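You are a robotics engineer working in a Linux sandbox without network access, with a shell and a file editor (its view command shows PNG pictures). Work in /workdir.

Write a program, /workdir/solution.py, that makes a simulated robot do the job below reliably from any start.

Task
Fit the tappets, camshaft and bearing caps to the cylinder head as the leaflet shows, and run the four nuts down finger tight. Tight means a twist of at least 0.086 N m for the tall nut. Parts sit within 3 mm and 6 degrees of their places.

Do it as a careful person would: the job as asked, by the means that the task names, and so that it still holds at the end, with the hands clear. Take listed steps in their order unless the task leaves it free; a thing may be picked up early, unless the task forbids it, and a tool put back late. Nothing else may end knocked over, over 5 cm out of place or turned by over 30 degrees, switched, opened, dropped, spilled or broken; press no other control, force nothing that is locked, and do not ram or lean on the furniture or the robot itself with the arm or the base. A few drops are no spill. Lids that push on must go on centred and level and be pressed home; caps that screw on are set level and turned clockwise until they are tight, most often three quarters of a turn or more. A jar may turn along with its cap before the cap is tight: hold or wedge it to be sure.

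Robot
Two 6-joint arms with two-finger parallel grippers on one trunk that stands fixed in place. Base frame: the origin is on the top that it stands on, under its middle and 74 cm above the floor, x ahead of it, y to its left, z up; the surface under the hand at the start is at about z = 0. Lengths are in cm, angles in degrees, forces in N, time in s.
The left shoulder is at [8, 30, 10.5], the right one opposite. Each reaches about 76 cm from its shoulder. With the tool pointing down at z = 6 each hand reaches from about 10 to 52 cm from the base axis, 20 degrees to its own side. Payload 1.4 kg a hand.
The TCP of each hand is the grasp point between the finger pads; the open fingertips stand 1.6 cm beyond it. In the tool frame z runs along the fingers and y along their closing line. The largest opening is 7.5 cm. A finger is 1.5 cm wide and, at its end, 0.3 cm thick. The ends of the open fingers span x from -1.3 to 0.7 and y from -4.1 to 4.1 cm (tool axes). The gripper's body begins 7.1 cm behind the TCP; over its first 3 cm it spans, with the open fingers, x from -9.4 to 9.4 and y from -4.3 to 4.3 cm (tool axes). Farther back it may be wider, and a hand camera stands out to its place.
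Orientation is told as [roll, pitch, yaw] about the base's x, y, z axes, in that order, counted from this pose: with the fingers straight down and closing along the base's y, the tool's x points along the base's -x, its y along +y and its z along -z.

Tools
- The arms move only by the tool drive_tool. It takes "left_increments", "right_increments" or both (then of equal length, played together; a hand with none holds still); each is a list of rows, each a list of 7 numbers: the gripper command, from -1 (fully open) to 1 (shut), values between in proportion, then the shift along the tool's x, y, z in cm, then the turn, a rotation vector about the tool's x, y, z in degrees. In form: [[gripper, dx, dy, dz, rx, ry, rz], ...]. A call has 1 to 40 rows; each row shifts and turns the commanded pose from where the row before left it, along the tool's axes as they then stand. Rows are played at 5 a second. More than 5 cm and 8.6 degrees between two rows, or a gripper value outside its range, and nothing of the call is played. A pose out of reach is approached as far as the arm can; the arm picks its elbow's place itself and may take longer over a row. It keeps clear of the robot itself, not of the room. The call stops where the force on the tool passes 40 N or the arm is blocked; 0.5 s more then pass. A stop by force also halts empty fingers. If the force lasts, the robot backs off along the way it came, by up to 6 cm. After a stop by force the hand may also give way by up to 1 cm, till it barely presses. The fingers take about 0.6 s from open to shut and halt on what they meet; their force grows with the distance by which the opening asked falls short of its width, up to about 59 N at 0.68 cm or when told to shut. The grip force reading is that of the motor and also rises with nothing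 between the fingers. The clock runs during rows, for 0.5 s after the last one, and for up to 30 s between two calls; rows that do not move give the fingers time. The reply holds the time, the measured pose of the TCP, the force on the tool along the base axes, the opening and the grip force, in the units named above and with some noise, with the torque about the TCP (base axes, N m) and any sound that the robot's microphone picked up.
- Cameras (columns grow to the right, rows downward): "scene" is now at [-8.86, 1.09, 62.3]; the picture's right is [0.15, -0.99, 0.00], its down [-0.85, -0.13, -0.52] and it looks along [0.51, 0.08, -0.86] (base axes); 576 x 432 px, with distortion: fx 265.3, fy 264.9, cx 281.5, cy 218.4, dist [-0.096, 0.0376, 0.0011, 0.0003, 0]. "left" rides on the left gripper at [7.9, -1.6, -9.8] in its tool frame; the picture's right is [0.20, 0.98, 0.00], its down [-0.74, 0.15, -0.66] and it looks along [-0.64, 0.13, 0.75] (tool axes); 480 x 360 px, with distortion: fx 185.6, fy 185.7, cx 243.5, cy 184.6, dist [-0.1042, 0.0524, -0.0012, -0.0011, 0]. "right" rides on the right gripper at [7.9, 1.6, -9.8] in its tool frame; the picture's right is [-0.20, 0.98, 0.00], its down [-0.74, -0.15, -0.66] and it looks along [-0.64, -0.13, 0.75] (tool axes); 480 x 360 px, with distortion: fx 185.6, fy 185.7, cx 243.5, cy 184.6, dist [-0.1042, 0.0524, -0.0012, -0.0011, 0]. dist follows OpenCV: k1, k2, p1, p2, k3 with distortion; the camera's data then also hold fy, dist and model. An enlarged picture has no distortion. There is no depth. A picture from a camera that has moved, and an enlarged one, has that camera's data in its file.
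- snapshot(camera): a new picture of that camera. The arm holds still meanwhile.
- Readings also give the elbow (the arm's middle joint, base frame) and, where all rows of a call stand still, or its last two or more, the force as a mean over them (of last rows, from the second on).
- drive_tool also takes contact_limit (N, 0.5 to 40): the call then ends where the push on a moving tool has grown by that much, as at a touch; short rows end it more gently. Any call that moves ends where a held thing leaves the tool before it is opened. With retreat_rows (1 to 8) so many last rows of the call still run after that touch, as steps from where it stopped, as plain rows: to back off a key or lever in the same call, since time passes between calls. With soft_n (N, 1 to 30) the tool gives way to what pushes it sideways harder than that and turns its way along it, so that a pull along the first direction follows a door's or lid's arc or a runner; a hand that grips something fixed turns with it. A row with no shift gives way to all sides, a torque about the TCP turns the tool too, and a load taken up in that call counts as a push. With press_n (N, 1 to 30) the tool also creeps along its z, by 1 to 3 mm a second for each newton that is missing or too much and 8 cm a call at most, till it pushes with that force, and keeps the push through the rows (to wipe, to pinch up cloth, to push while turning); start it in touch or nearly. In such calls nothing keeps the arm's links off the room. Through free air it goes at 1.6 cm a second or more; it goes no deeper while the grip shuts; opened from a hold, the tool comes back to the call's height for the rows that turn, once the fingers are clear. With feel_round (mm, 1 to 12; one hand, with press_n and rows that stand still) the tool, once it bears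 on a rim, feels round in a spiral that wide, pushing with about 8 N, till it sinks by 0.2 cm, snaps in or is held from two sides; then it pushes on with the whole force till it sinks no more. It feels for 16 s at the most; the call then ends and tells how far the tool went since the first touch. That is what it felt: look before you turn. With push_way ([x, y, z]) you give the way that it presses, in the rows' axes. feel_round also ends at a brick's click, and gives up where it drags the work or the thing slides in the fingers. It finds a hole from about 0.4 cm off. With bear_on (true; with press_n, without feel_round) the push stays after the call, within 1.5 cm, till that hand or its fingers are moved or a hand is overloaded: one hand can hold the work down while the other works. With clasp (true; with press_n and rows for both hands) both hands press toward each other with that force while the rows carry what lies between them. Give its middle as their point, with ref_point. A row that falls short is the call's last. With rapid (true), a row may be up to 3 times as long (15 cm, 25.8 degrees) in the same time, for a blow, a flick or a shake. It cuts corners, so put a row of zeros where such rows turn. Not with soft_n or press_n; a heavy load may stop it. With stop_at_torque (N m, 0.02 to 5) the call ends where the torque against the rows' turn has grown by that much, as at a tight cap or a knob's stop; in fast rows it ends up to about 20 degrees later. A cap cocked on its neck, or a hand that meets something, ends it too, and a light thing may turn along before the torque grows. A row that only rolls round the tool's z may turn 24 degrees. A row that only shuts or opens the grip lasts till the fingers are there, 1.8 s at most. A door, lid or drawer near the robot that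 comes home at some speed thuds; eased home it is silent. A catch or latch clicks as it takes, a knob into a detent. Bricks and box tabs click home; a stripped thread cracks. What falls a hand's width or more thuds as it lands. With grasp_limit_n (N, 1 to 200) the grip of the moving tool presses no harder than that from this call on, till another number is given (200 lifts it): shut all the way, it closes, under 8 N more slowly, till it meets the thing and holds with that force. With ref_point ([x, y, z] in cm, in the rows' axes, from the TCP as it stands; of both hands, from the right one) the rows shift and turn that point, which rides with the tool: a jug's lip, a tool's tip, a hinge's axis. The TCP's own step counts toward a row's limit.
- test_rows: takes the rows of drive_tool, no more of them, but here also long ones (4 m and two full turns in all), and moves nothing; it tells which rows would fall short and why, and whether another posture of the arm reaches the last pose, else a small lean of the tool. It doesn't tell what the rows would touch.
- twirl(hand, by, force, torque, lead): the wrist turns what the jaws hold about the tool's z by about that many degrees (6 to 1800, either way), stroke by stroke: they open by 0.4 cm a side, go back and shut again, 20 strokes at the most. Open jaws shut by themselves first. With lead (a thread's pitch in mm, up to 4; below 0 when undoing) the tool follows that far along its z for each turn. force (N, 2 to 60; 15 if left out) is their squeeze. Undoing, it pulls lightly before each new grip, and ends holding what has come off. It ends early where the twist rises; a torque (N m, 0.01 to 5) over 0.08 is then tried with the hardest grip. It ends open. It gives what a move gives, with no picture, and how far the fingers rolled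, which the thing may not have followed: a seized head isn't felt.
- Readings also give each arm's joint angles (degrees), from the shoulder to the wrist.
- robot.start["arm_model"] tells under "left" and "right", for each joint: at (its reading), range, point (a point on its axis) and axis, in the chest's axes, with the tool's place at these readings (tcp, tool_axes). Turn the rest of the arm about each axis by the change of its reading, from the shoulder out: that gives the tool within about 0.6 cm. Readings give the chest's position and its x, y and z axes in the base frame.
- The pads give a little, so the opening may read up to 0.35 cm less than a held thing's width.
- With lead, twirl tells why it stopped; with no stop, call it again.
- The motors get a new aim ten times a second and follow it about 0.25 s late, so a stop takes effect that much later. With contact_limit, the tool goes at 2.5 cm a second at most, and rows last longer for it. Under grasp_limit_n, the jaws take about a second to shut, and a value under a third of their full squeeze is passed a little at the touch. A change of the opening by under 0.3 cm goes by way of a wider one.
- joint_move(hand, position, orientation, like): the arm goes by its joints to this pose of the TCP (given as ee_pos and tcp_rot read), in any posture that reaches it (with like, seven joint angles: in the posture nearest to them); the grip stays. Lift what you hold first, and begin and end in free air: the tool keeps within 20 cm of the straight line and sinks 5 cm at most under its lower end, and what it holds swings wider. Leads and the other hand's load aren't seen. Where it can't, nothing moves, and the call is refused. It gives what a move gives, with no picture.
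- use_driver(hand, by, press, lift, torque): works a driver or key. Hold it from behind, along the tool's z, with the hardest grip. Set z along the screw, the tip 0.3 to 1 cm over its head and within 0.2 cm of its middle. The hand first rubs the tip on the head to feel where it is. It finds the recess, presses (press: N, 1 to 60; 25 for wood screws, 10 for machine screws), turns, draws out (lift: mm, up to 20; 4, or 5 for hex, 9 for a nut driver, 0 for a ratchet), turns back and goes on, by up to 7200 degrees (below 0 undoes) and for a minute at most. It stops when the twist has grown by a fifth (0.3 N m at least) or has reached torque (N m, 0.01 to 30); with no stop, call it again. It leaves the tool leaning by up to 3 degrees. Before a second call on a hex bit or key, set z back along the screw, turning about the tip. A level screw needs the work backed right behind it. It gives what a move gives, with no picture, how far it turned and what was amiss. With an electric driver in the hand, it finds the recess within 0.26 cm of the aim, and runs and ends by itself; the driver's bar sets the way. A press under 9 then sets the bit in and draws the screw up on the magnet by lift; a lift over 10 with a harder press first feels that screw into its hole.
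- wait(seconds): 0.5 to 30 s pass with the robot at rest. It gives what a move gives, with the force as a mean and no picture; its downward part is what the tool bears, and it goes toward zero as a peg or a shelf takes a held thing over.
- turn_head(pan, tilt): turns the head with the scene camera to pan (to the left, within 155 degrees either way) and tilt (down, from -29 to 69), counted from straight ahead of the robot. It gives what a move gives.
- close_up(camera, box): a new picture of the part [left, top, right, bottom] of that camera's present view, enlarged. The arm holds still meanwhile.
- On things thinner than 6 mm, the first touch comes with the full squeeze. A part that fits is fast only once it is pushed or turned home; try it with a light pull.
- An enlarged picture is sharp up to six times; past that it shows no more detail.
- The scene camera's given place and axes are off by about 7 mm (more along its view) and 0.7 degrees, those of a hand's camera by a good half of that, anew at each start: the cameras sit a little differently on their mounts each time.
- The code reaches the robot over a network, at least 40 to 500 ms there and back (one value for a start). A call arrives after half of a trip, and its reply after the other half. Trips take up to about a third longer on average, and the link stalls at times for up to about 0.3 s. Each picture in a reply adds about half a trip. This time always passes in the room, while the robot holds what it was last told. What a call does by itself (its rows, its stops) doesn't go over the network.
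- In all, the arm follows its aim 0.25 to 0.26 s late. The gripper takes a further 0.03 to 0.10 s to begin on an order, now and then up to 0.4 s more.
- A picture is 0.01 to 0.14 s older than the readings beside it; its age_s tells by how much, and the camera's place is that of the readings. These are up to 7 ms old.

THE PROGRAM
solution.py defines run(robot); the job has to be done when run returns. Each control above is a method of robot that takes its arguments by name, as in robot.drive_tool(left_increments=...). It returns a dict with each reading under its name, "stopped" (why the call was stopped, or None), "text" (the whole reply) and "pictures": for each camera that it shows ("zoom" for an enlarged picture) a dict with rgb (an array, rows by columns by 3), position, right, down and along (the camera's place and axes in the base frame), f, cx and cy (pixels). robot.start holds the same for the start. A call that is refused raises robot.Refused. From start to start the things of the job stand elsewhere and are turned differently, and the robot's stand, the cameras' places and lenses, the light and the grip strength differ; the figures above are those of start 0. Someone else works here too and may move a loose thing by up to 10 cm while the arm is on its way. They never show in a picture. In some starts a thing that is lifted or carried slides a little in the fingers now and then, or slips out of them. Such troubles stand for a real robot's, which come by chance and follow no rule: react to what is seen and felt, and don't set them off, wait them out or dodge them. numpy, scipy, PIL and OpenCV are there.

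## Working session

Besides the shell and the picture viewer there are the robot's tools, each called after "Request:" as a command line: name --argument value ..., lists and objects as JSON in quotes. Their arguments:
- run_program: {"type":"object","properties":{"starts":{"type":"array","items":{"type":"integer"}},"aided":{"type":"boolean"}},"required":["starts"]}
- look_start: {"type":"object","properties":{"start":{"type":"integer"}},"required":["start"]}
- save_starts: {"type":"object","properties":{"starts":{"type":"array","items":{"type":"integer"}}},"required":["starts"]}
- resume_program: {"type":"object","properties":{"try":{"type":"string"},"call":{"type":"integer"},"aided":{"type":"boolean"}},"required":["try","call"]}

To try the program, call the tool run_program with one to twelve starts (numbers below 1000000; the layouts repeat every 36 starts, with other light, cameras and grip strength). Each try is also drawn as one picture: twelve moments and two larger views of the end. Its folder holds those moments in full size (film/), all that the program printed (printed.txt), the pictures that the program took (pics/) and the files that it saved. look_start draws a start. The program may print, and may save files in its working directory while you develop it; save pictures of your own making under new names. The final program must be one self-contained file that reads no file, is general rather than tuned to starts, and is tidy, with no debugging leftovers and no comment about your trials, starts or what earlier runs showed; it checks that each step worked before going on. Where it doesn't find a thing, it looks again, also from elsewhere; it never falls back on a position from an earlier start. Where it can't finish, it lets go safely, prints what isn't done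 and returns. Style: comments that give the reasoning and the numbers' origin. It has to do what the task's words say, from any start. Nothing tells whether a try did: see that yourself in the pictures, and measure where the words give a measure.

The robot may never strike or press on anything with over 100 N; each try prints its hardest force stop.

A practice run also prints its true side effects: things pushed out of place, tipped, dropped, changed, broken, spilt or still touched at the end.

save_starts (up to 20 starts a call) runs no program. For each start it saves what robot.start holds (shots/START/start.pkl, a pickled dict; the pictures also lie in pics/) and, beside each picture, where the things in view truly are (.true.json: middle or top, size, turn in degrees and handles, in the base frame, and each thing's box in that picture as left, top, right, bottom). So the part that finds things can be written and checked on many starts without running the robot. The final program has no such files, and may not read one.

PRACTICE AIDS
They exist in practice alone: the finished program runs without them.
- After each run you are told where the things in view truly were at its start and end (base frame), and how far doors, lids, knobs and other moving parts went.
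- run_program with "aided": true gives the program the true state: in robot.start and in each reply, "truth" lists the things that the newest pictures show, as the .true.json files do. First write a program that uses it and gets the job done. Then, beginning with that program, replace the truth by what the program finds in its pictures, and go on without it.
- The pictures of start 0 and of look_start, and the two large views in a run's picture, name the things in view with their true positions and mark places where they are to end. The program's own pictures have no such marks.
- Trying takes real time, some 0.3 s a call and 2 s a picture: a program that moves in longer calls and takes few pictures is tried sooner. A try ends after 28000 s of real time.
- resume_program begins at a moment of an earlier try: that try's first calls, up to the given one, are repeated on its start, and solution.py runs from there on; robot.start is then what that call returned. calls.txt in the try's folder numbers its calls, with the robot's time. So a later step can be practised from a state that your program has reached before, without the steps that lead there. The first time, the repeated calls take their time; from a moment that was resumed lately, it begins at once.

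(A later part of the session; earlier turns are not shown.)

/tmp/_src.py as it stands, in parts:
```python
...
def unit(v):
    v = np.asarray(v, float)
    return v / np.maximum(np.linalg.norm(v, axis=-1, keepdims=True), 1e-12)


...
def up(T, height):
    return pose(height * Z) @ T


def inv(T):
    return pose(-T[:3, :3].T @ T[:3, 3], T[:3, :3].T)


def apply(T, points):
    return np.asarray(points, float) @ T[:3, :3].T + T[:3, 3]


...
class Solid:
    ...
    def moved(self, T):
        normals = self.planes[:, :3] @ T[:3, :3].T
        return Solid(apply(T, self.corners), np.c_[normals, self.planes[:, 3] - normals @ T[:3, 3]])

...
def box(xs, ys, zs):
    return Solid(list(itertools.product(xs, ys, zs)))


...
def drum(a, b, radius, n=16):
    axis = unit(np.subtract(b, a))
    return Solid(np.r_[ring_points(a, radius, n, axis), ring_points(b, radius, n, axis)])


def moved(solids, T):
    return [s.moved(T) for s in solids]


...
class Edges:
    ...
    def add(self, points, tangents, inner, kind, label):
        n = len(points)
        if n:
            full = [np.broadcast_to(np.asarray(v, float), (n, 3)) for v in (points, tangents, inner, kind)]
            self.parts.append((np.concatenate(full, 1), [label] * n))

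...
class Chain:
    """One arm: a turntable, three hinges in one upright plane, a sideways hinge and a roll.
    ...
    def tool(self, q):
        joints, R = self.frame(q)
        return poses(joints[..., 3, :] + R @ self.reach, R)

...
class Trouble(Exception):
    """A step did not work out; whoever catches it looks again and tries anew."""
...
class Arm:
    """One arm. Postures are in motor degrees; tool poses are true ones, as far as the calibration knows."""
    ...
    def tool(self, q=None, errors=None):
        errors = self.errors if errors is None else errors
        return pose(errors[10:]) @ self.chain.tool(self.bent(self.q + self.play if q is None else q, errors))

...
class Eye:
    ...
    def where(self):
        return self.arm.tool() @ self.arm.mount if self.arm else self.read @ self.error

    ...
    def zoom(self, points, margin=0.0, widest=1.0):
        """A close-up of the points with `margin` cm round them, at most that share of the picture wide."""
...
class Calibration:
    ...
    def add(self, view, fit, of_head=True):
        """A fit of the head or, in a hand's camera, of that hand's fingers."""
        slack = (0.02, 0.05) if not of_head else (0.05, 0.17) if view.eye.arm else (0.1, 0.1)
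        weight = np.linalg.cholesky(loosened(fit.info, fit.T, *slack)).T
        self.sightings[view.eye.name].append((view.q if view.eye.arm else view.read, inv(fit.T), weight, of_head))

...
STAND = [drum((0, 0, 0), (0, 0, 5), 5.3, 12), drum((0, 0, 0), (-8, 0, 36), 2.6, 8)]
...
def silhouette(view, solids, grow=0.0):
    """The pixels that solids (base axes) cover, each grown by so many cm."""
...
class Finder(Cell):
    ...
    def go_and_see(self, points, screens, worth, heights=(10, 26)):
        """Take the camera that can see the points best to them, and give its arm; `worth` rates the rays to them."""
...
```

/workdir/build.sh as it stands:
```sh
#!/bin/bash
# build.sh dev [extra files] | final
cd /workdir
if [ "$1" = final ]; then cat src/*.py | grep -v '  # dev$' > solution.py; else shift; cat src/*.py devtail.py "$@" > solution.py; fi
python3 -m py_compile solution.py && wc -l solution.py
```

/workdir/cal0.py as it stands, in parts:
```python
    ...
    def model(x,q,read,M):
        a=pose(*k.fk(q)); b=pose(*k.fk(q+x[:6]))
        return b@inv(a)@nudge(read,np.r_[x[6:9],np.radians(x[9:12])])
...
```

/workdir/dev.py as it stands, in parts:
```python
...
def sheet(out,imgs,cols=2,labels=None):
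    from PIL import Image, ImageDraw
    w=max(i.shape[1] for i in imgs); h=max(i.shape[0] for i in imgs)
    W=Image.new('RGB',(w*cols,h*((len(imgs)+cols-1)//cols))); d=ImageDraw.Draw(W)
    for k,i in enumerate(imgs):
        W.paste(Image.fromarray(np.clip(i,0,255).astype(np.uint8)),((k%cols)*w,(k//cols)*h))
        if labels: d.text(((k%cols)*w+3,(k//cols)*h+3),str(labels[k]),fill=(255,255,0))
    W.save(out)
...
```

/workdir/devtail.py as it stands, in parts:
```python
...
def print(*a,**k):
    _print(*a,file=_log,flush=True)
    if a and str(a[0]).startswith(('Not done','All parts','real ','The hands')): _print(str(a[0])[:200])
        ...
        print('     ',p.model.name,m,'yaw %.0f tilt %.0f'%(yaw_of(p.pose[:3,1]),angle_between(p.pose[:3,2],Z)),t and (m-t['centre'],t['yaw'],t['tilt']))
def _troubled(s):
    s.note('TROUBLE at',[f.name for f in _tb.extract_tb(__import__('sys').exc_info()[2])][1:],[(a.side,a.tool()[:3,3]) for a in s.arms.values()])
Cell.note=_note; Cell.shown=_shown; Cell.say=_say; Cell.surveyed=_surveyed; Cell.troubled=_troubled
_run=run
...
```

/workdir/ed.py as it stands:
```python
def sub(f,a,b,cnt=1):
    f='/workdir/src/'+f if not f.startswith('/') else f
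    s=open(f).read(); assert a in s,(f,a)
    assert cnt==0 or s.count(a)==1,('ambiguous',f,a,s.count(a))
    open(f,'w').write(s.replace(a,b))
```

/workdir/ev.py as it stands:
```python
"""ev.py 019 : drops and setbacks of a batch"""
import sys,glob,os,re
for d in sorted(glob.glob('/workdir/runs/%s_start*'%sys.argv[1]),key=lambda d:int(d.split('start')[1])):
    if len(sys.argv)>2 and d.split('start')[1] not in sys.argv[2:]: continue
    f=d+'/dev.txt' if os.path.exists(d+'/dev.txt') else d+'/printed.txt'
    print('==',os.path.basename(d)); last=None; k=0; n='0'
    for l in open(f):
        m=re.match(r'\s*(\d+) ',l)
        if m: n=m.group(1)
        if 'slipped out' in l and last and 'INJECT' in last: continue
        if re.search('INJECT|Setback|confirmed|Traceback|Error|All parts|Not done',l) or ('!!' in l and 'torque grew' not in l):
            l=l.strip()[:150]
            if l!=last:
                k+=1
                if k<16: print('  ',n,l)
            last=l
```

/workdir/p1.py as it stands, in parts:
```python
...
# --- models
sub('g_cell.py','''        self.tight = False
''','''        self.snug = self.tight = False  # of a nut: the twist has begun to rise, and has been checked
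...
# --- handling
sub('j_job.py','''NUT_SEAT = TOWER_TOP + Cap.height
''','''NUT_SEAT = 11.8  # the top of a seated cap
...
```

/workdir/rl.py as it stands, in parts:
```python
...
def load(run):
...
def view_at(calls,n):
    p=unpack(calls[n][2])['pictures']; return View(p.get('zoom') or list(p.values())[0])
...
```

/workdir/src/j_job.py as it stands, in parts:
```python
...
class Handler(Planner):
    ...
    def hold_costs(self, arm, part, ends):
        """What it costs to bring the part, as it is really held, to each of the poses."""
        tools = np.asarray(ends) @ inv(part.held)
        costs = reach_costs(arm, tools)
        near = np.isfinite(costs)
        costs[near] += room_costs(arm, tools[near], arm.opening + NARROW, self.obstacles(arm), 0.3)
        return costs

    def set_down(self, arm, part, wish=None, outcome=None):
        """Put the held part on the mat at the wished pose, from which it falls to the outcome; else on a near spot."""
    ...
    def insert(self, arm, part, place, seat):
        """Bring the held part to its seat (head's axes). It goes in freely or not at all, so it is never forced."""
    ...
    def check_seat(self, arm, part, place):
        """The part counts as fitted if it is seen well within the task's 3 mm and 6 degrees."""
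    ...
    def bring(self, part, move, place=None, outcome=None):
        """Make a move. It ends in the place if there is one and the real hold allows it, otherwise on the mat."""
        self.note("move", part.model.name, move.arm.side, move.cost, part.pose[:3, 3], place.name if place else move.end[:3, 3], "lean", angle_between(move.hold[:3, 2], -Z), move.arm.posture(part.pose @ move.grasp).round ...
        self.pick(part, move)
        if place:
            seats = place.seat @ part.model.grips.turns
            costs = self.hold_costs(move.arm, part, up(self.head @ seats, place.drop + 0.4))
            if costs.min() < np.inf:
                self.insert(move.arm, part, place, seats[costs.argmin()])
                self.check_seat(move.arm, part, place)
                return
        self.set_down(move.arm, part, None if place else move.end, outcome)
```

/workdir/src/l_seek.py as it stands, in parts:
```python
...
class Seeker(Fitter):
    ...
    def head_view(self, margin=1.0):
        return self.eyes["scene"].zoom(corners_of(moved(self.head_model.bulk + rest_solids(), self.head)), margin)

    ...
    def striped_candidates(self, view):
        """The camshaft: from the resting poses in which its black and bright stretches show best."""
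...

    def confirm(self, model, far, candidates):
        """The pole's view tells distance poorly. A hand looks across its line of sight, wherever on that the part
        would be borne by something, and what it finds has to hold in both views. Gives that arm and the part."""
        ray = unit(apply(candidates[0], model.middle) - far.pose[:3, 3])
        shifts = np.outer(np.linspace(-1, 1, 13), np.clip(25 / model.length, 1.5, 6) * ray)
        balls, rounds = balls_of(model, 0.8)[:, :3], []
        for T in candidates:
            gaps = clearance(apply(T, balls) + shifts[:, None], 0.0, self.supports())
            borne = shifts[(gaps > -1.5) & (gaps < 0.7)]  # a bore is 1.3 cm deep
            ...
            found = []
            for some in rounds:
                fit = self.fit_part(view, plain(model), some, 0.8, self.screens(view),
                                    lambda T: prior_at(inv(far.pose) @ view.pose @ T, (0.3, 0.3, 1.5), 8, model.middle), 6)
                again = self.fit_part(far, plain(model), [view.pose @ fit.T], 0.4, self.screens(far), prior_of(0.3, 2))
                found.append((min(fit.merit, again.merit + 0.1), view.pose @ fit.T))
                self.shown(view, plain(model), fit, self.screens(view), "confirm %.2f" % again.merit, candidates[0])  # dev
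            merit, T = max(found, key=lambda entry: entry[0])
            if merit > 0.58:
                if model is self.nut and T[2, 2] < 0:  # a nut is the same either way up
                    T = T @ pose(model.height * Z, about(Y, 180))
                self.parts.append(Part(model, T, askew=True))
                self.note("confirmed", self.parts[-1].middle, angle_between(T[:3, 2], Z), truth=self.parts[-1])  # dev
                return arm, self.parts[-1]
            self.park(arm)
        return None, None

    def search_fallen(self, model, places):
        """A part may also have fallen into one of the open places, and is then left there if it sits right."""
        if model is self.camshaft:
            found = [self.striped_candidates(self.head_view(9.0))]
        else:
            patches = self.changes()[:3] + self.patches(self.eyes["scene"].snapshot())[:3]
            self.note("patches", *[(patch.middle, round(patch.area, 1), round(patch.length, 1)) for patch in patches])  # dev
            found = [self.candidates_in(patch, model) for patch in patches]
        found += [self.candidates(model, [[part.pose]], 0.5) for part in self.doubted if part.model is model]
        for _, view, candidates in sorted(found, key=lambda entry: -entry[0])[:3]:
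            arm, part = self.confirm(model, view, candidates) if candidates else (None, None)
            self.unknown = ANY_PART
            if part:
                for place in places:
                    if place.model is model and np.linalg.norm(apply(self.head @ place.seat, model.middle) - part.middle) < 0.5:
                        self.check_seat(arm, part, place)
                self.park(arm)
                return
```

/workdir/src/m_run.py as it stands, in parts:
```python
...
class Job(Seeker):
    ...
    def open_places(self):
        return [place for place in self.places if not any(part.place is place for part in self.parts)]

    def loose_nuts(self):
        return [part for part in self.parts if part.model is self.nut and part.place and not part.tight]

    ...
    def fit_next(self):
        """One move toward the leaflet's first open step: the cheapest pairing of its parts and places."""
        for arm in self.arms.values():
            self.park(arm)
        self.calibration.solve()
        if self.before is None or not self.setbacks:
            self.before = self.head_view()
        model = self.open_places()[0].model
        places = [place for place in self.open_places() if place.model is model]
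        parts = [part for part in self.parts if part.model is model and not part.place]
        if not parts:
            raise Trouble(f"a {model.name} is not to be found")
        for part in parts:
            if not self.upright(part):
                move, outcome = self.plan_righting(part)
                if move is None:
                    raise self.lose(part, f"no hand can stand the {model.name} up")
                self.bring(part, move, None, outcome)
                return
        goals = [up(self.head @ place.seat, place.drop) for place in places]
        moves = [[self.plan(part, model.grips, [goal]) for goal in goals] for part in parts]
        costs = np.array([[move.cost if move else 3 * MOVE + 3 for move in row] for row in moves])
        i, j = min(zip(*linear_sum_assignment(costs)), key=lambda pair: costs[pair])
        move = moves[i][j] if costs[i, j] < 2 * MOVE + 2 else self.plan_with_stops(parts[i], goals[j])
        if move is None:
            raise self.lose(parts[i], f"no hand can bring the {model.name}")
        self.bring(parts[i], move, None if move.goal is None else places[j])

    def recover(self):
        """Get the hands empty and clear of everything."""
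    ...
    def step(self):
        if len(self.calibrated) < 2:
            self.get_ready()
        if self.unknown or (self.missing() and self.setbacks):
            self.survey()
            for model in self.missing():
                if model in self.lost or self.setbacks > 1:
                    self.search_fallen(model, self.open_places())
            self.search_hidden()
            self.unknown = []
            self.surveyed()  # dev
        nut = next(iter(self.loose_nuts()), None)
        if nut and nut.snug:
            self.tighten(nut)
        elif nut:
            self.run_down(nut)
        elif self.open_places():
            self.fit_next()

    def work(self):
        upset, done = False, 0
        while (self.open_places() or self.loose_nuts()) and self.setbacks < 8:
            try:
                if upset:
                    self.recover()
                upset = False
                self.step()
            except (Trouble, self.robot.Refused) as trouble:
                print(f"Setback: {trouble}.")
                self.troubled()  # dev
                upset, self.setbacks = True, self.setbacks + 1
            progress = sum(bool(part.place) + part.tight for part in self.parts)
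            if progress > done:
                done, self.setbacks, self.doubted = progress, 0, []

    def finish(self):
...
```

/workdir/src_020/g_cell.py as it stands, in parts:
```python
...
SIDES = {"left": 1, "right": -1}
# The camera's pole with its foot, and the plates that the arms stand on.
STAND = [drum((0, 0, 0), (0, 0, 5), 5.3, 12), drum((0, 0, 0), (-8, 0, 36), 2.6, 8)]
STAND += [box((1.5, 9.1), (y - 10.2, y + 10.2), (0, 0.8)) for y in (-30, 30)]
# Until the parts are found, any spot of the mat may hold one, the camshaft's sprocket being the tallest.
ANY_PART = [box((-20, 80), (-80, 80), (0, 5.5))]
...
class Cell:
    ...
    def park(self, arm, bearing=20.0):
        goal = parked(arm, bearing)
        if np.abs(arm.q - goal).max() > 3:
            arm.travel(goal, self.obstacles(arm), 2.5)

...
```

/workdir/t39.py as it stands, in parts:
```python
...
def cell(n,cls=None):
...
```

```bash
cd /workdir && cat > t42.py <<'EOF'
from rl import *
calls,fits=load('021:14')
ch=Chain(calls[0][2],'left')
for n in range(410,424):
    name,kw,r=calls[n]
    rows=kw.get('left_increments') or kw.get('right_increments') or []
    print(n,name,list(kw)[:1],len(rows),r.get('left_ee_pos'),r.get('left_joint angles'),r.get('right_ee_pos'),[l[:170] for l in r['text'].split('\n') if 'row' in l or 'reach' in l])
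print(np.array(calls[416][1]['left_increments']).round(1)[:, 1:].sum(0)); print(np.array(calls[417][1]['left_increments']).round(1))
EOF
python3 t42.py; awk '$1>=405 && $1<=424' runs/021_start14/dev.txt | grep -v "rank" | cut -c1-200 | tail
```

```text
410 drive_tool ['right_increments'] 11 [25.76, 37.22, 16.8] [-20.3, -26.0, 0.0, 115.5, 65.5, 89.8, 0.2] [26.42, -37.3, 16.58] []
411 test_rows ['left_increments'] 40 None None None ['every row is in reach']
412 test_rows ['left_increments'] 40 None None None ['every row is in reach']
413 drive_tool ['left_increments'] 36 [-23.43, -0.35, 12.01] [132.5, 1.7, 0.0, 114.6, 17.3, 93.4, 30.3] [26.43, -37.35, 16.63] []
414 close_up ['camera'] 0 None None None []
415 close_up ['camera'] 0 None None None []
416 test_rows ['left_increments'] 40 None None None ['every row is in reach']
417 drive_tool ['left_increments'] 40 [-25.2, 1.52, 40.14] [133.9, -15.8, 0.0, 98.6, 9.7, 88.4, 31.6] [26.44, -37.36, 16.65] ["left hand out of reach, approached as far as the arm can: row 11 (row 11: the arm would meet the robot's body; short by 2.4 cm and 3.0 degrees)"]
418 drive_tool ['left_increments'] 3 [-25.25, 1.64, 40.25] [133.9, -15.8, 0.0, 98.6, 9.5, 88.0, 31.6] [26.45, -37.36, 16.65] []
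419 drive_tool ['left_increments'] 12 [-25.31, 1.88, 40.87] [134.1, -16.2, 0.0, 98.6, 8.7, 88.0, 31.9] [26.45, -37.36, 16.66] ["left hand out of reach, approached as far as the arm can: row 3 (row 3: the arm would meet the robot's body; short by 1.3 cm and 2.0 degrees)"]
420 drive_tool ['left_increments'] 13 [-25.29, 1.91, 40.97] [134.1, -16.2, 0.0, 98.4, 8.8, 88.1, 31.9] [26.45, -37.36, 16.66] ["left hand out of reach, approached as far as the arm can: row 1 (row 1: the arm would meet the robot's body; short by 1.4 cm and 2.0 degrees)"]
421 test_rows ['left_increments'] 40 None None None ['left hand would fall short: row 1, 2, 3, 4, 5, 6, 7, 8, 9, 10, 11, 12, 13, 14, 15, 16, 17, 18, 19, 20, 21, 22, 23, 24, 25, 26, 27, 28, 29, 30, 31, 32, 33, 34, 35, 36, 37,']
422 test_rows ['left_increments'] 40 None None None ['left hand would fall short: row 1, 2, 3, 4, 5, 6, 7, 8, 9, 10, 11, 12, 13, 14, 15, 16, 17, 18, 19, 20, 21, 22, 23, 24, 25, 26, 27, 28, 29, 30, 31, 32, 33, 34, 35, 36, 37,']
423 test_rows ['left_increments'] 40 None None None ['left hand would fall short: row 1, 2, 3, 4, 5, 6, 7, 8, 9, 10, 11, 12, 13, 14, 15, 16, 17, 18, 19, 20, 21, 22, 23, 24, 25, 26, 27, 28, 29, 30, 31, 32, 33, 34, 35, 36, 37,']
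[ -21.4   61.3  -18.7 -101.2  -17.3   14.2]
[[ 0.8 -2.  -1.4 -1.2  2.7 -3.3 -0.4]
 [ 0.8 -2.  -1.5 -1.2  2.7 -3.2 -0.3]
 [ 0.8 -2.1 -1.5 -1.2  2.7 -3.2 -0.3]
 [ 0.8 -2.1 -1.6 -1.2  2.7 -3.2 -0.3]
 [ 0.8 -2.1 -1.6 -1.2  2.7 -3.2 -0.2]
 [ 0.8 -2.1 -1.6 -1.2  2.8 -3.2 -0.2]
 [ 0.8 -2.1 -1.7 -1.2  2.8 -3.2 -0.2]
 [ 0.8 -2.2 -1.7 -1.2  2.8 -3.2 -0.2]
 [ 0.8 -2.2 -1.7 -1.2  2.8 -3.2 -0.1]
 [ 0.8 -2.2 -1.8 -1.2  2.8 -3.1 -0.1]
 [ 0.8 -2.2 -1.8 -1.2  2.8 -3.1 -0.1]
 [ 0.8 -2.2 -1.8 -1.2  2.8 -3.1 -0. ]
 [ 0.8 -2.3 -1.9 -1.2  2.9 -3.1 -0. ]
 [ 0.8 -2.3 -1.9 -1.2  2.9 -3.1  0. ]
 [ 0.8 -2.3 -2.  -1.2  2.9 -3.1  0. ]
 [ 0.8 -2.3 -2.  -1.2  2.9 -3.1  0.1]
 [ 0.8 -2.4 -2.  -1.2  2.9 -3.   0.1]
 [ 0.8 -2.4 -2.1 -1.1  2.9 -3.   0.1]
 [ 0.8 -2.4  2.  -0.7 -5.3 -6.1  1.4]
 [ 0.8 -2.5  1.9 -0.6 -5.  -6.3  1.4]
 [ 0.8 -2.6  1.8 -0.5 -4.7 -6.5  1.3]
 [ 0.8  0.3  3.   0.2 -4.9  0.4  4.6]
 [ 0.8  0.3  3.1  0.2 -5.1  0.4  4.4]
 [ 0.8  0.3  3.2  0.2 -5.2  0.5  4.1]
 [ 0.8  0.3  3.2  0.3 -5.4  0.6  3.8]
 [ 0.8  0.4  3.3  0.3 -5.5  0.7  3.5]
 [ 0.8  0.4  3.3  0.3 -5.6  0.8  3.2]
 [ 0.8  0.4  3.3  0.3 -5.7  0.9  2.9]
 [ 0.8  0.4  3.4  0.3 -5.7  1.   2.6]
 [ 0.8  0.5  3.4  0.3 -5.8  1.1  2.2]
 [ 0.8  0.5  3.4  0.3 -5.8  1.3  1.9]
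 [ 0.8  0.6  3.4  0.3 -5.8  1.4  1.6]
 [ 0.8  0.6  3.4  0.3 -5.7  1.6  1.3]
 [ 0.8  0.7  3.3  0.3 -5.7  1.7  0.9]
 [ 0.8  0.7  3.3  0.3 -5.6  1.9  0.6]
 [ 0.8  0.8  3.3  0.3 -5.5  2.   0.3]
 [ 0.8  0.9  3.2  0.3 -5.4  2.2 -0. ]
 [ 0.8  0.9  3.2  0.3 -5.2  2.4 -0.3]
 [ 0.8  1.   3.1  0.2 -5.   2.5 -0.6]
 [ 0.8  1.   3.   0.2 -4.8  2.7 -0.9]]
     407 right sees Head  0.83 143 [ 0.03 -0.03 -0.03] [-0.05  0.16 -0.04]
     408 right sees large tappet confirm 0.54 0.53 93 [-4.84  0.08 -0.24] [-1.14 -1.65 -0.01]
     414 left sees Head  0.00 0 [ 0.00 -0.00 -0.00] [-0.00  0.00 -0.00]
     415 left sees large tappet confirm 0.48 0.30 104 [ 0.78  0.45  0.17] [-0.26 -0.03  0.00]
     415 left sees large tappet confirm 0.54 0.32 111 [ 0.88  0.70  0.01] [  -6.23    2.66 -142.12]
   417 !! ["left hand out of reach, approached as far as the arm can: row 11 (row 11: the arm would meet the robot's body; short by 2.4 cm and 3.0 degrees)"]
417 t620 TROUBLE at ['step', 'search_fallen', 'confirm', 'park', 'travel', 'travel'] [('left', array([-23.79,   0.90,  37.80])), ('right', array([ 26.41, -36.74,  15.73]))] 
   419 !! ["left hand out of reach, approached as far as the arm can: row 3 (row 3: the arm would meet the robot's body; short by 1.3 cm and 2.0 degrees)"]
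   420 !! ["left hand out of reach, approached as far as the arm can: row 1 (row 1: the arm would meet the robot's body; short by 1.4 cm and 2.0 degrees)"]
```

```bash
cd /workdir && cat > t43.py <<'EOF'
from rl import *
imgs=[]
S=STAND+[box((-35,-9),(-3,3),(0,45))]
for run in ('021:17','021:14','021:0','021:2','021:7','021:13'):
    calls,fits=load(run)
    n=[i for i,c in enumerate(calls) if c[0]=='snapshot' and c[1]['camera']=='scene'][-1]
    v=view_at(calls,n); v.pose=v.read; m=silhouette(v,S,0.6).astype(np.uint8); im=v.rgb.astype(np.uint8).copy()
    cs,_=cv2.findContours(m,cv2.RETR_LIST,cv2.CHAIN_APPROX_NONE); cv2.drawContours(im,cs,-1,(255,0,255),1); imgs.append(im); print(v.read[:3,3])
sheet('v/a.png',imgs,3)
EOF
python3 t43.py
```

```text
[-8.94 -0.   62.13]
[-8.92  0.01 62.15]
[-8.91  0.   62.16]
[-8.91 -0.01 62.16]
[-8.94 -0.01 62.14]
[-8.92 -0.   62.16]
```

View /workdir/v/a.png

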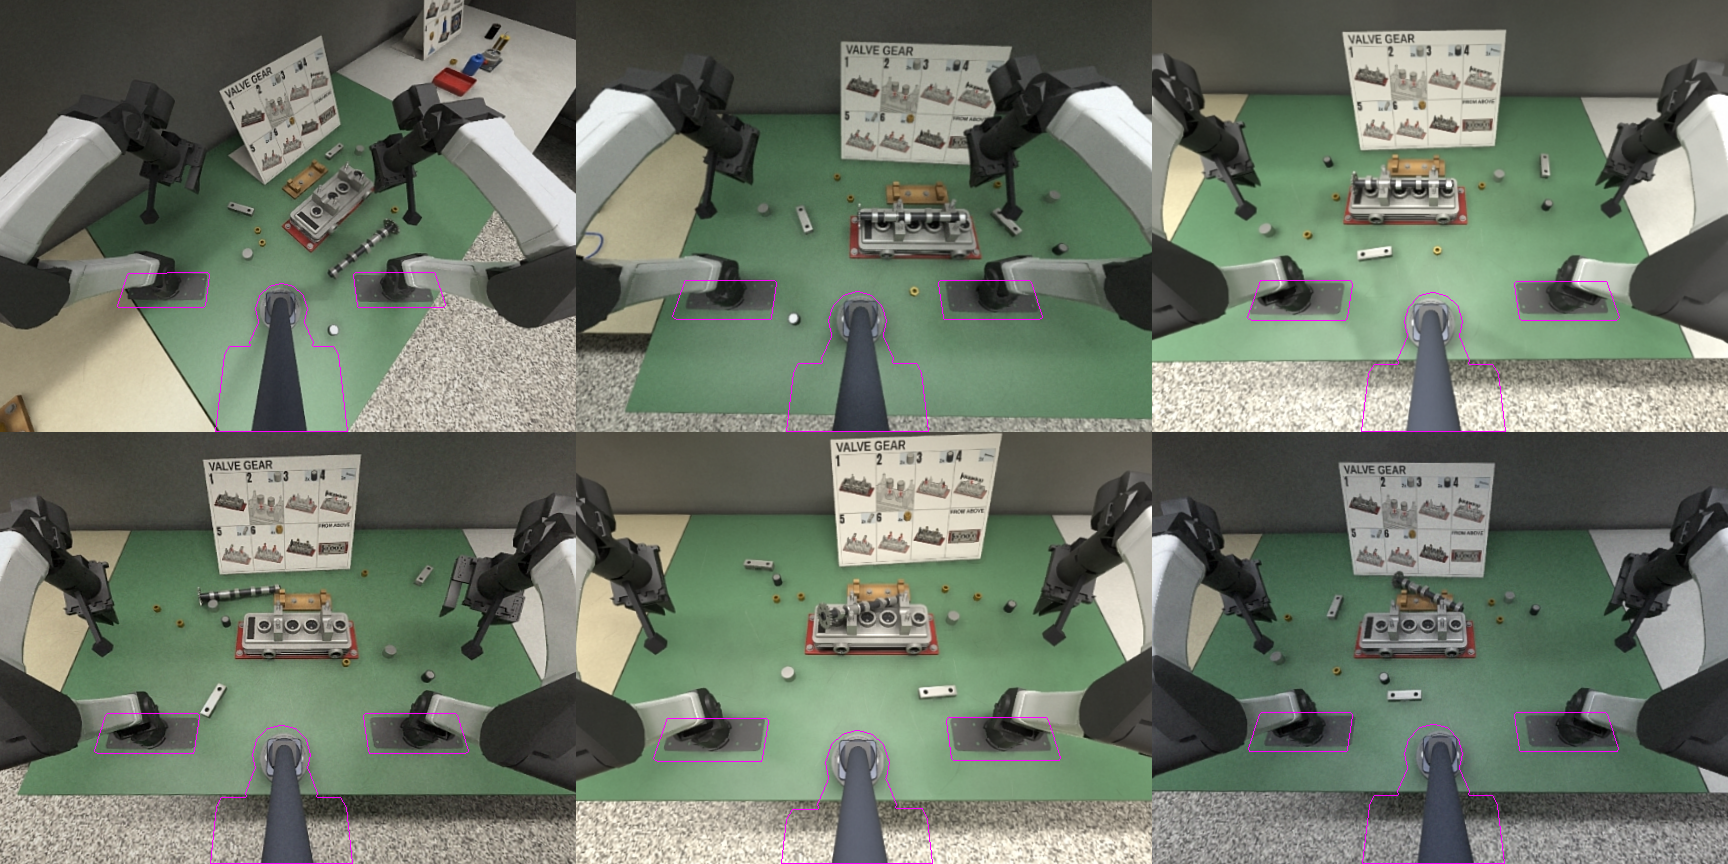

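```bash
cd /workdir && python3 - <<'EOF'
from ed import sub
sub('g_cell.py','''# The camera's pole with its foot, and the plates that the arms stand on.
STAND = [drum((0, 0, 0), (0, 0, 5), 5.3, 12), drum((0, 0, 0), (-8, 0, 36), 2.6, 8)]
''','''# The camera's pole with its foot and the strip that it hides behind itself, and the plates that the arms stand on.
STAND = [drum((0, 0, 0), (0, 0, 5), 5.3, 12), drum((0, 0, 0), (-8, 0, 36), 2.6, 8), box((-35, -9), (-1.5, 1.5), (0, 45))]
''')
sub('m_run.py','''        if not parts:
            raise Trouble''','''        if not parts:
            self.lost.add(model)
            raise Trouble''')
sub('m_run.py','''if model in self.lost or self.setbacks > 1:''','''if model in self.lost:''')
sub('l_seek.py','''            if merit > 0.58:''','''            if merit > (0.7 if model is self.camshaft else 0.58):  # its many edges find more matches by chance''')
sub('l_seek.py','''            found = [self.striped_candidates(self.head_view(9.0))]
''','''            found = [self.striped_candidates(self.head_view(9.0))]
            if found[0][0] < 0.65:  # end on, it shows the pole no stripes
                found += [self.striped_candidates(view) for view in self.view_from_above()]
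''')
sub('l_seek.py','''    def confirm(self''','''    def view_from_above(self):
        """A list with a hand's view of head and rest, if a hand can get over whatever may stick up from them."""
        points = apply(self.head, [(x, y, 8) for x in (-5, 1, 7, 13) for y in (-11, -4, 4, 11)])
        self.unknown = ANY_PART + moved([box((-12, 20), (-18, 18), (0, 16))], self.head)
        arm = self.go_and_see(points, [], lambda rays: -unit(rays)[:, 2], (11, 22))
        views = [self.eyes[arm.side].zoom(points, 4.0)] if arm else []
        if arm:
            self.park(arm)
        return views

    def confirm(self''')
sub('j_job.py','''        """Make a move. It ends in the place if there is one and the real hold allows it, otherwise on the mat."""''','''        """Make a move. It ends in the place if there is one, otherwise on the mat."""''')
sub('j_job.py','''        if place:
            seats = place.seat @ part.model.grips.turns
            costs = self.hold_costs(move.arm, part, up(self.head @ seats, place.drop + 0.4))
            if costs.min() < np.inf:
                self.insert(move.arm, part, place, seats[costs.argmin()])
                self.check_seat(move.arm, part, place)
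                return
        self.set_down(move.arm, part, None if place else move.end, outcome)''','''        if place is None:
            self.set_down(move.arm, part, move.end, outcome)
            return
        seats = place.seat @ part.model.grips.turns
        costs = self.hold_costs(move.arm, part, up(self.head @ seats, place.drop + 0.4))
        if costs.min() == np.inf:
            raise Trouble(f"the {part.model.name} can't be fitted as it sits in the fingers")
        self.insert(move.arm, part, place, seats[costs.argmin()])
        self.check_seat(move.arm, part, place)''')
sub('m_run.py','''        upset, done = False, 0
        while (self.open_places() or self.loose_nuts()) and self.setbacks < 8:
            try:
                if upset:
                    self.recover()
                upset = False
                self.step()
            except (Trouble, self.robot.Refused) as trouble:
                print(f"Setback: {trouble}.")
                self.troubled()  # dev
                upset, self.setbacks = True, self.setbacks + 1
            progress = sum(bool(part.place) + part.tight for part in self.parts)
            if progress > done:
                done, self.setbacks, self.doubted = progress, 0, []
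''','''        """Go on until all is done, or until many tries in a row have brought nothing further."""
        upset, done, tries = False, 0, 0
        while (self.open_places() or self.loose_nuts()) and self.setbacks < 10 and tries < 30:
            try:
                if upset:
                    self.recover()
                upset = False
                self.step()
            except Exception as trouble:  # also a refused call, or sums that a senseless picture has upset
                print(f"Setback: {trouble}.")
                self.troubled()  # dev
                upset, self.setbacks = True, self.setbacks + 1
            tries += 1
            progress = sum(bool(part.place) + part.tight for part in self.parts)
            if progress > done:
                done, tries, self.setbacks, self.doubted = progress, 0, 0, []
''')
sub('m_run.py','''            except (Trouble, self.robot.Refused) as trouble:
                print(f"The hands''','''            except Exception as trouble:
                print(f"The hands''')
sub('/workdir/devtail.py','''def _troubled(s):
''','''def _troubled(s):
    if not isinstance(__import__('sys').exc_info()[1],Trouble): print(_tb.format_exc()); _print('EXCEPTION',_tb.format_exc()[-600:])
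''')
EOF
cat > t44.py <<'EOF'
from t39 import *
for n in (0,17,14,3,11):
    c=cell(n)
    def trav(s,goal,solids,margin=1.5,step=3.5): s.q=goal; s.aim=goal
    Arm.travel=trav
    points = apply(c.head, [(x, y, 8) for x in (-5, 1, 7, 13) for y in (-11, -4, 4, 11)])
    c.unknown = ANY_PART + moved([box((-12, 20), (-18, 18), (0, 16))], c.head)
    got=[]
    arm = c.go_and_see(points, [], lambda rays: got.append((-unit(rays)[:, 2]).sum()) or -unit(rays)[:, 2], (11, 22))
    print(n,arm and arm.side,len(got),np.sort(got)[-3:],arm and apply(inv(c.head),c.eyes[arm.side].where()[:3,3]),arm and arm.tool()[:3,3])
EOF
python3 t44.py
```

```text
0 left 291 [12.18 12.36 13.2 ] [-3.41 10.52 38.61] [30.67 17.4  26.5 ]
17 left 277 [11.58 12.06 12.47] [-3.6  22.27 38.4 ] [21.7  -2.12 28.34]
14 left 144 [11.49 11.61 11.76] [-3.45  8.39 38.96] [23.3  -6.89 27.68]
3 right 271 [12.64 12.81 13.  ] [ -4.39 -11.99  37.08] [ 31.93 -17.58  29.01]
11 left 288 [11.4  12.2  12.91] [-2.87  6.34 39.02] [28.55  8.42 27.68]
```

```bash
cd /workdir && ./build.sh dev && rm -rf src_022 && cp -r src src_022
```

```text
2748 solution.py
```

Request:
run_program --starts '[17,14,1,4,6,7,8,9,11,13]' --aided true

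```text
start 17: the program ran to its end; ended at 1776 s after 1002 calls; force stops 0; side effects: none; picture: runs/022_start17/film.png
truly, at the start (base frame, cm): large bright tappet middle [55.1, -28.3, 1.3], turned -79.0 degrees; large bright tappet middle [14.7, 9.3, 1.3], turned 20.0 degrees; small black tappet middle [-4.4, -12.7, 1.3], turned 97.0 degrees; bearing cap middle [29.8, 12.6, 0.9], turned 161.0 degrees; bearing cap middle [54.9, -19.3, 0.9], turned -134.0 degrees; camshaft middle [17.8, -22.4, 2.0], turned 123.0 degrees; tall nut middle [22.4, 7.0, 0.7], turned -169.0 degrees; tall nut middle [18.4, 5.4, 0.7], turned -133.0 degrees; tall nut middle [30.1, -35.7, 0.7], turned -65.0 degrees; tall nut middle [54.4, -49.3, 0.7], turned 34.0 degrees; leaflet middle [61.7, -2.0, 13.3], turned -44.0 degrees
truly, at the end (base frame, cm): small black tappet middle [39.1, -23.6, 7.3], turned -141.0 degrees; large bright tappet middle [34.0, -18.4, 7.3], turned -64.0 degrees; bearing cap middle [36.6, -21.1, 10.9], turned 135.0 degrees; bearing cap middle [28.1, -12.5, 10.9], turned -45.0 degrees; camshaft middle [31.3, -15.8, 10.0], turned -45.0 degrees; tall nut middle [34.6, -23.0, 12.5], turned 121.0 degrees; tall nut middle [30.1, -10.5, 12.5], turned 178.0 degrees; tall nut middle [26.1, -14.5, 12.5], turned 0.0 degrees; tall nut middle [38.5, -19.0, 12.5], turned 60.0 degrees
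All parts are fitted and the four nuts are tight.
real 1954 cpu 52

start 14: the program ran to its end; ended at 1672 s after 1401 calls; force stops 0; side effects: none; picture: runs/022_start14/film.png
truly, at the start (base frame, cm): small black tappet middle [17.3, -49.1, 1.3], turned 6.0 degrees; large bright tappet middle [32.9, -52.7, 1.3], turned -14.0 degrees; large bright tappet middle [28.2, 26.1, 1.3], turned 57.0 degrees; small black tappet middle [0.5, 14.4, 1.3], turned -112.0 degrees; bearing cap middle [25.6, 15.0, 0.9], turned 114.0 degrees; bearing cap middle [25.1, -38.0, 0.9], turned -58.0 degrees; camshaft middle [34.0, -14.3, 3.7], turned -90.0 degrees; tall nut middle [40.0, 7.0, 0.7], turned 58.0 degrees; tall nut middle [32.4, 2.9, 0.7], turned 64.0 degrees; tall nut middle [6.8, -12.3, 0.7], turned -83.0 degrees; tall nut middle [37.5, -39.1, 0.7], turned 135.0 degrees; leaflet middle [55.9, -15.4, 13.3], turned -93.0 degrees
truly, at the end (base frame, cm): small black tappet middle [21.0, -5.1, 7.3], turned 141.0 degrees; large bright tappet middle [21.0, -17.1, 7.3], turned 76.0 degrees; large bright tappet middle [21.0, -12.3, 7.3], turned -18.0 degrees; small black tappet middle [21.0, -24.3, 7.3], turned 112.0 degrees; bearing cap middle [21.0, -8.7, 10.9], turned 90.0 degrees; bearing cap middle [21.0, -20.7, 10.9], turned -90.0 degrees; camshaft middle [21.0, -13.4, 10.0], turned -90.0 degrees; tall nut middle [18.2, -20.7, 12.5], turned 12.0 degrees; tall nut middle [23.8, -20.7, 12.5], turned 16.0 degrees; tall nut middle [18.2, -8.7, 12.5], turned -105.0 degrees; tall nut middle [23.8, -8.7, 12.5], turned -164.0 degrees; leaflet middle [55.9, -15.4, 13.3], turned -93.0 degrees
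All parts are fitted and the four nuts are tight.
real 1951 cpu 65

start 1: the program ran to its end; ended at 2052 s after 1025 calls; force stops 0; side effects: none; picture: runs/022_start1/film.png
truly, at the start (base frame, cm): small black tappet middle [51.3, -20.8, 1.3], turned 50.0 degrees; large bright tappet middle [43.7, -16.5, 1.3], turned -149.0 degrees; small black tappet middle [44.3, 27.4, 1.3], turned -135.0 degrees; bearing cap middle [39.9, 39.3, 0.9], turned -166.0 degrees; bearing cap middle [13.8, -11.6, 0.9], turned 13.0 degrees; camshaft middle [44.0, 0.7, 3.7], turned -90.0 degrees; tall nut middle [32.0, 31.9, 0.7], turned -92.0 degrees; tall nut middle [15.6, 22.6, 0.7], turned 96.0 degrees; tall nut middle [19.4, -9.1, 0.7], turned 158.0 degrees; tall nut middle [14.3, -20.1, 0.7], turned 30.0 degrees; leaflet middle [63.3, 4.2, 13.3], turned -93.0 degrees
truly, at the end (base frame, cm): small black tappet middle [31.0, -9.3, 7.3], turned 67.0 degrees; large bright tappet middle [31.0, -2.1, 7.3], turned -104.0 degrees; large bright tappet middle [31.0, 2.7, 7.3], turned -13.0 degrees; small black tappet middle [31.0, 9.9, 7.3], turned -165.0 degrees; bearing cap middle [31.0, 6.3, 10.9], turned -91.0 degrees; bearing cap middle [31.0, -5.7, 10.9], turned -90.0 degrees; camshaft middle [31.0, 1.7, 10.0], turned -90.0 degrees; tall nut middle [28.2, 6.3, 12.5], turned 164.0 degrees; tall nut middle [33.8, 6.3, 12.5], turned 76.0 degrees; tall nut middle [28.2, -5.7, 12.5], turned 135.0 degrees; tall nut middle [33.8, -5.7, 12.5], turned 16.0 degrees
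All parts are fitted and the four nuts are tight.
real 2141 cpu 50

start 4: the program ran to its end; ended at 2159 s after 1095 calls; force stops 0; side effects: none; picture: runs/022_start4/film.png
truly, at the start (base frame, cm): small black tappet middle [42.9, -31.5, 1.3], turned -99.0 degrees; large bright tappet middle [35.8, -23.5, 1.3], turned 160.0 degrees; large bright tappet middle [31.0, 26.4, 1.3], turned -44.0 degrees; small black tappet middle [13.7, -3.6, 1.3], turned 134.0 degrees; bearing cap middle [32.8, 17.3, 0.9], turned -113.0 degrees; bearing cap middle [40.1, -44.4, 0.9], turned -74.0 degrees; camshaft middle [44.0, -4.3, 3.7], turned -90.0 degrees; tall nut middle [33.6, 35.0, 0.7], turned -103.0 degrees; tall nut middle [12.9, 13.4, 0.7], turned -84.0 degrees; tall nut middle [29.4, -32.0, 0.7], turned -99.0 degrees; tall nut middle [26.4, -26.3, 0.7], turned 120.0 degrees; leaflet middle [62.8, -8.9, 13.3], turned -83.0 degrees
truly, at the end (base frame, cm): small black tappet middle [31.0, -14.3, 7.3], turned -69.0 degrees; large bright tappet middle [31.0, -7.1, 7.3], turned -153.0 degrees; large bright tappet middle [31.0, -2.3, 7.3], turned -86.0 degrees; small black tappet middle [31.0, 4.9, 7.3], turned 148.0 degrees; bearing cap middle [31.0, 1.3, 10.9], turned -90.0 degrees; bearing cap middle [30.9, -10.7, 10.9], turned -90.0 degrees; camshaft middle [31.0, -3.3, 10.0], turned -90.0 degrees; tall nut middle [28.2, 1.3, 12.5], turned -163.0 degrees; tall nut middle [28.2, -10.7, 12.5], turned -107.0 degrees; tall nut middle [33.8, 1.3, 12.5], turned -44.0 degrees; tall nut middle [33.8, -10.7, 12.5], turned 134.0 degrees
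All parts are fitted and the four nuts are tight.
real 2220 cpu 53

start 6: the program ran to its end; ended at 2194 s after 1141 calls; force stops 0; side effects: none; picture: runs/022_start6/film.png
truly, at the start (base frame, cm): small black tappet middle [50.0, -2.0, 1.3], turned 177.0 degrees; large bright tappet middle [38.5, -14.4, 1.3], turned -159.0 degrees; large bright tappet middle [36.4, 48.2, 1.3], turned -160.0 degrees; small black tappet middle [27.9, 37.6, 1.3], turned 171.0 degrees; bearing cap middle [37.9, 35.6, 0.9], turned -164.0 degrees; bearing cap middle [12.1, 14.2, 0.9], turned -105.0 degrees; camshaft middle [44.0, 10.7, 3.7], turned -90.0 degrees; tall nut middle [21.4, 15.5, 0.7], turned 29.0 degrees; tall nut middle [29.3, 31.1, 0.7], turned -117.0 degrees; tall nut middle [59.0, -11.0, 0.7], turned 43.0 degrees; tall nut middle [24.9, -22.3, 0.7], turned -171.0 degrees; leaflet middle [65.1, 19.7, 13.3], turned -89.0 degrees
truly, at the end (base frame, cm): small black tappet middle [31.0, 0.7, 7.3], turned -168.0 degrees; large bright tappet middle [31.0, 7.9, 7.3], turned -129.0 degrees; large bright tappet middle [31.0, 12.7, 7.3], turned 139.0 degrees; small black tappet middle [31.0, 19.9, 7.3], turned 112.0 degrees; bearing cap middle [31.0, 16.3, 10.9], turned -90.0 degrees; bearing cap middle [31.0, 4.3, 10.9], turned -90.0 degrees; camshaft middle [31.0, 11.7, 10.0], turned -90.0 degrees; tall nut middle [33.8, 16.3, 12.5], turned 10.0 degrees; tall nut middle [28.2, 16.3, 12.5], turned 132.0 degrees; tall nut middle [33.8, 4.3, 12.5], turned 70.0 degrees; tall nut middle [28.2, 4.3, 12.5], turned -106.0 degrees; leaflet middle [65.1, 19.7, 13.3], turned -89.0 degrees
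All parts are fitted and the four nuts are tight.
real 2316 cpu 50

start 7: the program ran to its end; ended at 1794 s after 936 calls; force stops 0; side effects: none; picture: runs/022_start7/film.png
truly, at the start (base frame, cm): small black tappet middle [38.9, -40.2, 1.3], turned -37.0 degrees; large bright tappet middle [35.1, -24.4, 1.3], turned 15.0 degrees; large bright tappet middle [19.2, 15.9, 1.3], turned 176.0 degrees; small black tappet middle [48.1, 22.3, 1.3], turned 109.0 degrees; bearing cap middle [54.1, 28.5, 0.9], turned 174.0 degrees; bearing cap middle [15.0, -17.8, 0.9], turned 5.0 degrees; camshaft middle [44.0, -4.3, 3.7], turned -90.0 degrees; tall nut middle [42.5, 15.3, 0.7], turned 47.0 degrees; tall nut middle [41.8, 21.8, 0.7], turned -129.0 degrees; tall nut middle [42.6, -32.6, 0.7], turned 38.0 degrees; tall nut middle [45.4, -24.2, 0.7], turned -165.0 degrees; leaflet middle [65.5, -14.8, 13.3], turned -86.0 degrees
truly, at the end (base frame, cm): small black tappet middle [31.0, -14.3, 7.3], turned 23.0 degrees; large bright tappet middle [31.0, -7.1, 7.3], turned 45.0 degrees; large bright tappet middle [31.0, -2.3, 7.3], turned 147.0 degrees; small black tappet middle [31.0, 4.9, 7.3], turned 79.0 degrees; bearing cap middle [31.0, -10.7, 10.9], turned 90.0 degrees; bearing cap middle [31.0, 1.3, 10.9], turned 90.0 degrees; camshaft middle [31.0, -3.3, 10.0], turned -90.0 degrees; tall nut middle [33.8, 1.3, 12.5], turned 15.0 degrees; tall nut middle [28.2, 1.3, 12.5], turned -164.0 degrees; tall nut middle [28.2, -10.7, 12.5], turned 75.0 degrees; tall nut middle [33.8, -10.7, 12.5], turned -105.0 degrees; leaflet middle [65.5, -14.8, 13.3], turned -86.0 degrees
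All parts are fitted and the four nuts are tight.
real 1968 cpu 48

start 8: the program ran to its end; ended at 1754 s after 1045 calls; force stops 0; side effects: none; picture: runs/022_start8/film.png
truly, at the start (base frame, cm): small black tappet middle [31.6, -41.2, 1.3], turned 9.0 degrees; large bright tappet middle [50.6, -7.4, 1.3], turned -22.0 degrees; large bright tappet middle [20.2, 14.4, 1.3], turned 108.0 degrees; small black tappet middle [49.0, 20.4, 1.3], turned -173.0 degrees; bearing cap middle [40.7, 25.6, 0.9], turned -64.0 degrees; bearing cap middle [40.6, -22.5, 0.9], turned -77.0 degrees; camshaft middle [44.0, -4.3, 3.7], turned -90.0 degrees; tall nut middle [44.4, 33.0, 0.7], turned 53.0 degrees; tall nut middle [43.8, 10.8, 0.7], turned -88.0 degrees; tall nut middle [38.5, -34.4, 0.7], turned -178.0 degrees; tall nut middle [56.1, -28.7, 0.7], turned 171.0 degrees; leaflet middle [64.3, -3.1, 13.3], turned -89.0 degrees
truly, at the end (base frame, cm): small black tappet middle [31.0, -14.3, 7.3], turned 69.0 degrees; large bright tappet middle [31.0, -7.1, 7.3], turned -7.0 degrees; large bright tappet middle [31.0, -2.3, 7.3], turned 78.0 degrees; small black tappet middle [31.0, 4.9, 7.3], turned 157.0 degrees; bearing cap middle [31.0, 1.3, 10.9], turned -90.0 degrees; bearing cap middle [31.0, -10.7, 10.9], turned -90.0 degrees; camshaft middle [31.0, -3.3, 10.0], turned -90.0 degrees; tall nut middle [28.2, 1.3, 12.5], turned -47.0 degrees; tall nut middle [33.8, 1.3, 12.5], turned -108.0 degrees; tall nut middle [28.2, -10.7, 12.5], turned -104.0 degrees; tall nut middle [33.8, -10.7, 12.5], turned -168.0 degrees
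All parts are fitted and the four nuts are tight.
real 1976 cpu 51

start 9: the program ran to its end; ended at 1706 s after 914 calls; force stops 0; side effects: none; picture: runs/022_start9/film.png
truly, at the start (base frame, cm): small black tappet middle [31.4, -27.2, 1.3], turned -60.0 degrees; large bright tappet middle [39.0, -25.4, 1.3], turned -49.0 degrees; large bright tappet middle [54.0, 32.7, 1.3], turned -159.0 degrees; small black tappet middle [3.5, 11.1, 1.3], turned 136.0 degrees; bearing cap middle [26.9, 30.8, 0.9], turned -5.0 degrees; bearing cap middle [12.5, -13.0, 0.9], turned 130.0 degrees; camshaft middle [39.0, 0.7, 3.7], turned -90.0 degrees; tall nut middle [14.4, 12.2, 0.7], turned -68.0 degrees; tall nut middle [26.7, 23.0, 0.7], turned -17.0 degrees; tall nut middle [46.3, -18.9, 0.7], turned 148.0 degrees; tall nut middle [21.5, -32.5, 0.7], turned 54.0 degrees; leaflet middle [60.1, -6.7, 13.3], turned -93.0 degrees
truly, at the end (base frame, cm): small black tappet middle [26.0, -9.3, 7.3], turned -15.0 degrees; large bright tappet middle [26.0, -2.1, 7.3], turned 13.0 degrees; large bright tappet middle [26.0, 2.7, 7.3], turned 126.0 degrees; small black tappet middle [26.0, 9.9, 7.3], turned 166.0 degrees; bearing cap middle [26.0, 6.3, 10.9], turned -90.0 degrees; bearing cap middle [26.1, -5.7, 10.9], turned 90.0 degrees; camshaft middle [26.0, 1.6, 10.0], turned -90.0 degrees; tall nut middle [28.8, 6.3, 12.5], turned -106.0 degrees; tall nut middle [23.2, 6.3, 12.5], turned -44.0 degrees; tall nut middle [28.8, -5.7, 12.5], turned -165.0 degrees; tall nut middle [23.2, -5.7, 12.5], turned -166.0 degrees
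All parts are fitted and the four nuts are tight.
real 1796 cpu 51

start 11: the program ran to its end; ended at 1652 s after 1245 calls; force stops 0; side effects: none; picture: runs/022_start11/film.png
truly, at the start (base frame, cm): small black tappet middle [36.3, -43.3, 1.3], turned 159.0 degrees; large bright tappet middle [25.0, -33.3, 1.3], turned -160.0 degrees; large bright tappet middle [35.1, 29.0, 1.3], turned -26.0 degrees; bearing cap middle [26.0, 21.6, 0.9], turned 104.0 degrees; bearing cap middle [41.7, -20.3, 0.9], turned -7.0 degrees; camshaft middle [43.6, 16.0, 2.0], turned 95.0 degrees; tall nut middle [3.6, 17.3, 0.7], turned -171.0 degrees; tall nut middle [43.6, -9.2, 0.7], turned 70.0 degrees; tall nut middle [16.0, -8.7, 0.7], turned 15.0 degrees; leaflet middle [61.9, 3.0, 13.3], turned -89.0 degrees
truly, at the end (base frame, cm): small black tappet middle [26.0, -9.3, 7.3], turned -126.0 degrees; large bright tappet middle [26.0, -2.1, 7.3], turned -68.0 degrees; large bright tappet middle [26.0, 2.7, 7.3], turned -87.0 degrees; small black tappet middle [26.0, 9.9, 7.3], turned -119.0 degrees; bearing cap middle [26.0, 6.3, 10.9], turned 90.0 degrees; bearing cap middle [26.0, -5.7, 10.9], turned -90.0 degrees; camshaft middle [26.0, 1.6, 10.0], turned -90.0 degrees; tall nut middle [23.2, 6.3, 12.5], turned -166.0 degrees; tall nut middle [28.8, 6.3, 12.5], turned 74.0 degrees; tall nut middle [23.2, -5.7, 12.5], turned 132.0 degrees; tall nut middle [28.8, -5.7, 12.5], turned 13.0 degrees
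All parts are fitted and the four nuts are tight.
real 1939 cpu 80

start 13: the program ran to its end; ended at 1851 s after 1127 calls; force stops 0; side effects: none; picture: runs/022_start13/film.png
truly, at the start (base frame, cm): small black tappet middle [40.2, -27.9, 1.3], turned -128.0 degrees; large bright tappet middle [44.9, -21.1, 1.3], turned -17.0 degrees; large bright tappet middle [24.5, 42.7, 1.3], turned 106.0 degrees; small black tappet middle [18.6, 13.8, 1.3], turned 124.0 degrees; bearing cap middle [42.1, 30.8, 0.9], turned 83.0 degrees; bearing cap middle [14.1, 8.5, 0.9], turned -178.0 degrees; camshaft middle [44.0, 5.7, 3.7], turned -90.0 degrees; tall nut middle [20.9, 26.4, 0.7], turned 176.0 degrees; tall nut middle [38.4, 44.2, 0.7], turned -30.0 degrees; tall nut middle [37.0, -17.5, 0.7], turned 139.0 degrees; tall nut middle [43.6, -15.8, 0.7], turned -159.0 degrees; leaflet middle [64.6, 6.3, 13.3], turned -92.0 degrees
truly, at the end (base frame, cm): small black tappet middle [31.0, -4.3, 7.3], turned -82.0 degrees; large bright tappet middle [31.0, 2.9, 7.3], turned 14.0 degrees; large bright tappet middle [31.0, 7.7, 7.3], turned 31.0 degrees; small black tappet middle [31.0, 14.9, 7.3], turned 124.0 degrees; bearing cap middle [31.0, 11.3, 10.9], turned 90.0 degrees; bearing cap middle [31.1, -0.7, 10.9], turned 91.0 degrees; camshaft middle [31.0, 6.6, 10.0], turned -90.0 degrees; tall nut middle [33.8, 11.3, 12.5], turned 75.0 degrees; tall nut middle [28.2, 11.3, 12.5], turned -165.0 degrees; tall nut middle [28.2, -0.7, 12.5], turned 136.0 degrees; tall nut middle [33.8, -0.7, 12.5], turned -106.0 degrees
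All parts are fitted and the four nuts are tight.
real 2063 cpu 52
```

```bash
cd /workdir && python3 ev.py 022
```

```text
== 022_start1
   426 426 !! ['stopped in row 16 (right hand): the held thing left the tool; the commanded pose is now the measured one']
   1023 All parts are fitted and the four nuts are tight.
== 022_start4
   141 Setback: a small tappet is not where it should be.
   1093 All parts are fitted and the four nuts are tight.
== 022_start6
   1139 All parts are fitted and the four nuts are tight.
== 022_start7
   273 Setback: the cap has shifted too far in the fingers.
   934 All parts are fitted and the four nuts are tight.
== 022_start8
   1043 All parts are fitted and the four nuts are tight.
== 022_start9
   912 All parts are fitted and the four nuts are tight.
== 022_start11
   1039 Setback: the hand met something at the nut.
   1243 All parts are fitted and the four nuts are tight.
== 022_start13
   301 Setback: a nut is not where it should be.
   1125 All parts are fitted and the four nuts are tight.
== 022_start14
   1399 All parts are fitted and the four nuts are tight.
== 022_start17
   1000 All parts are fitted and the four nuts are tight.
```

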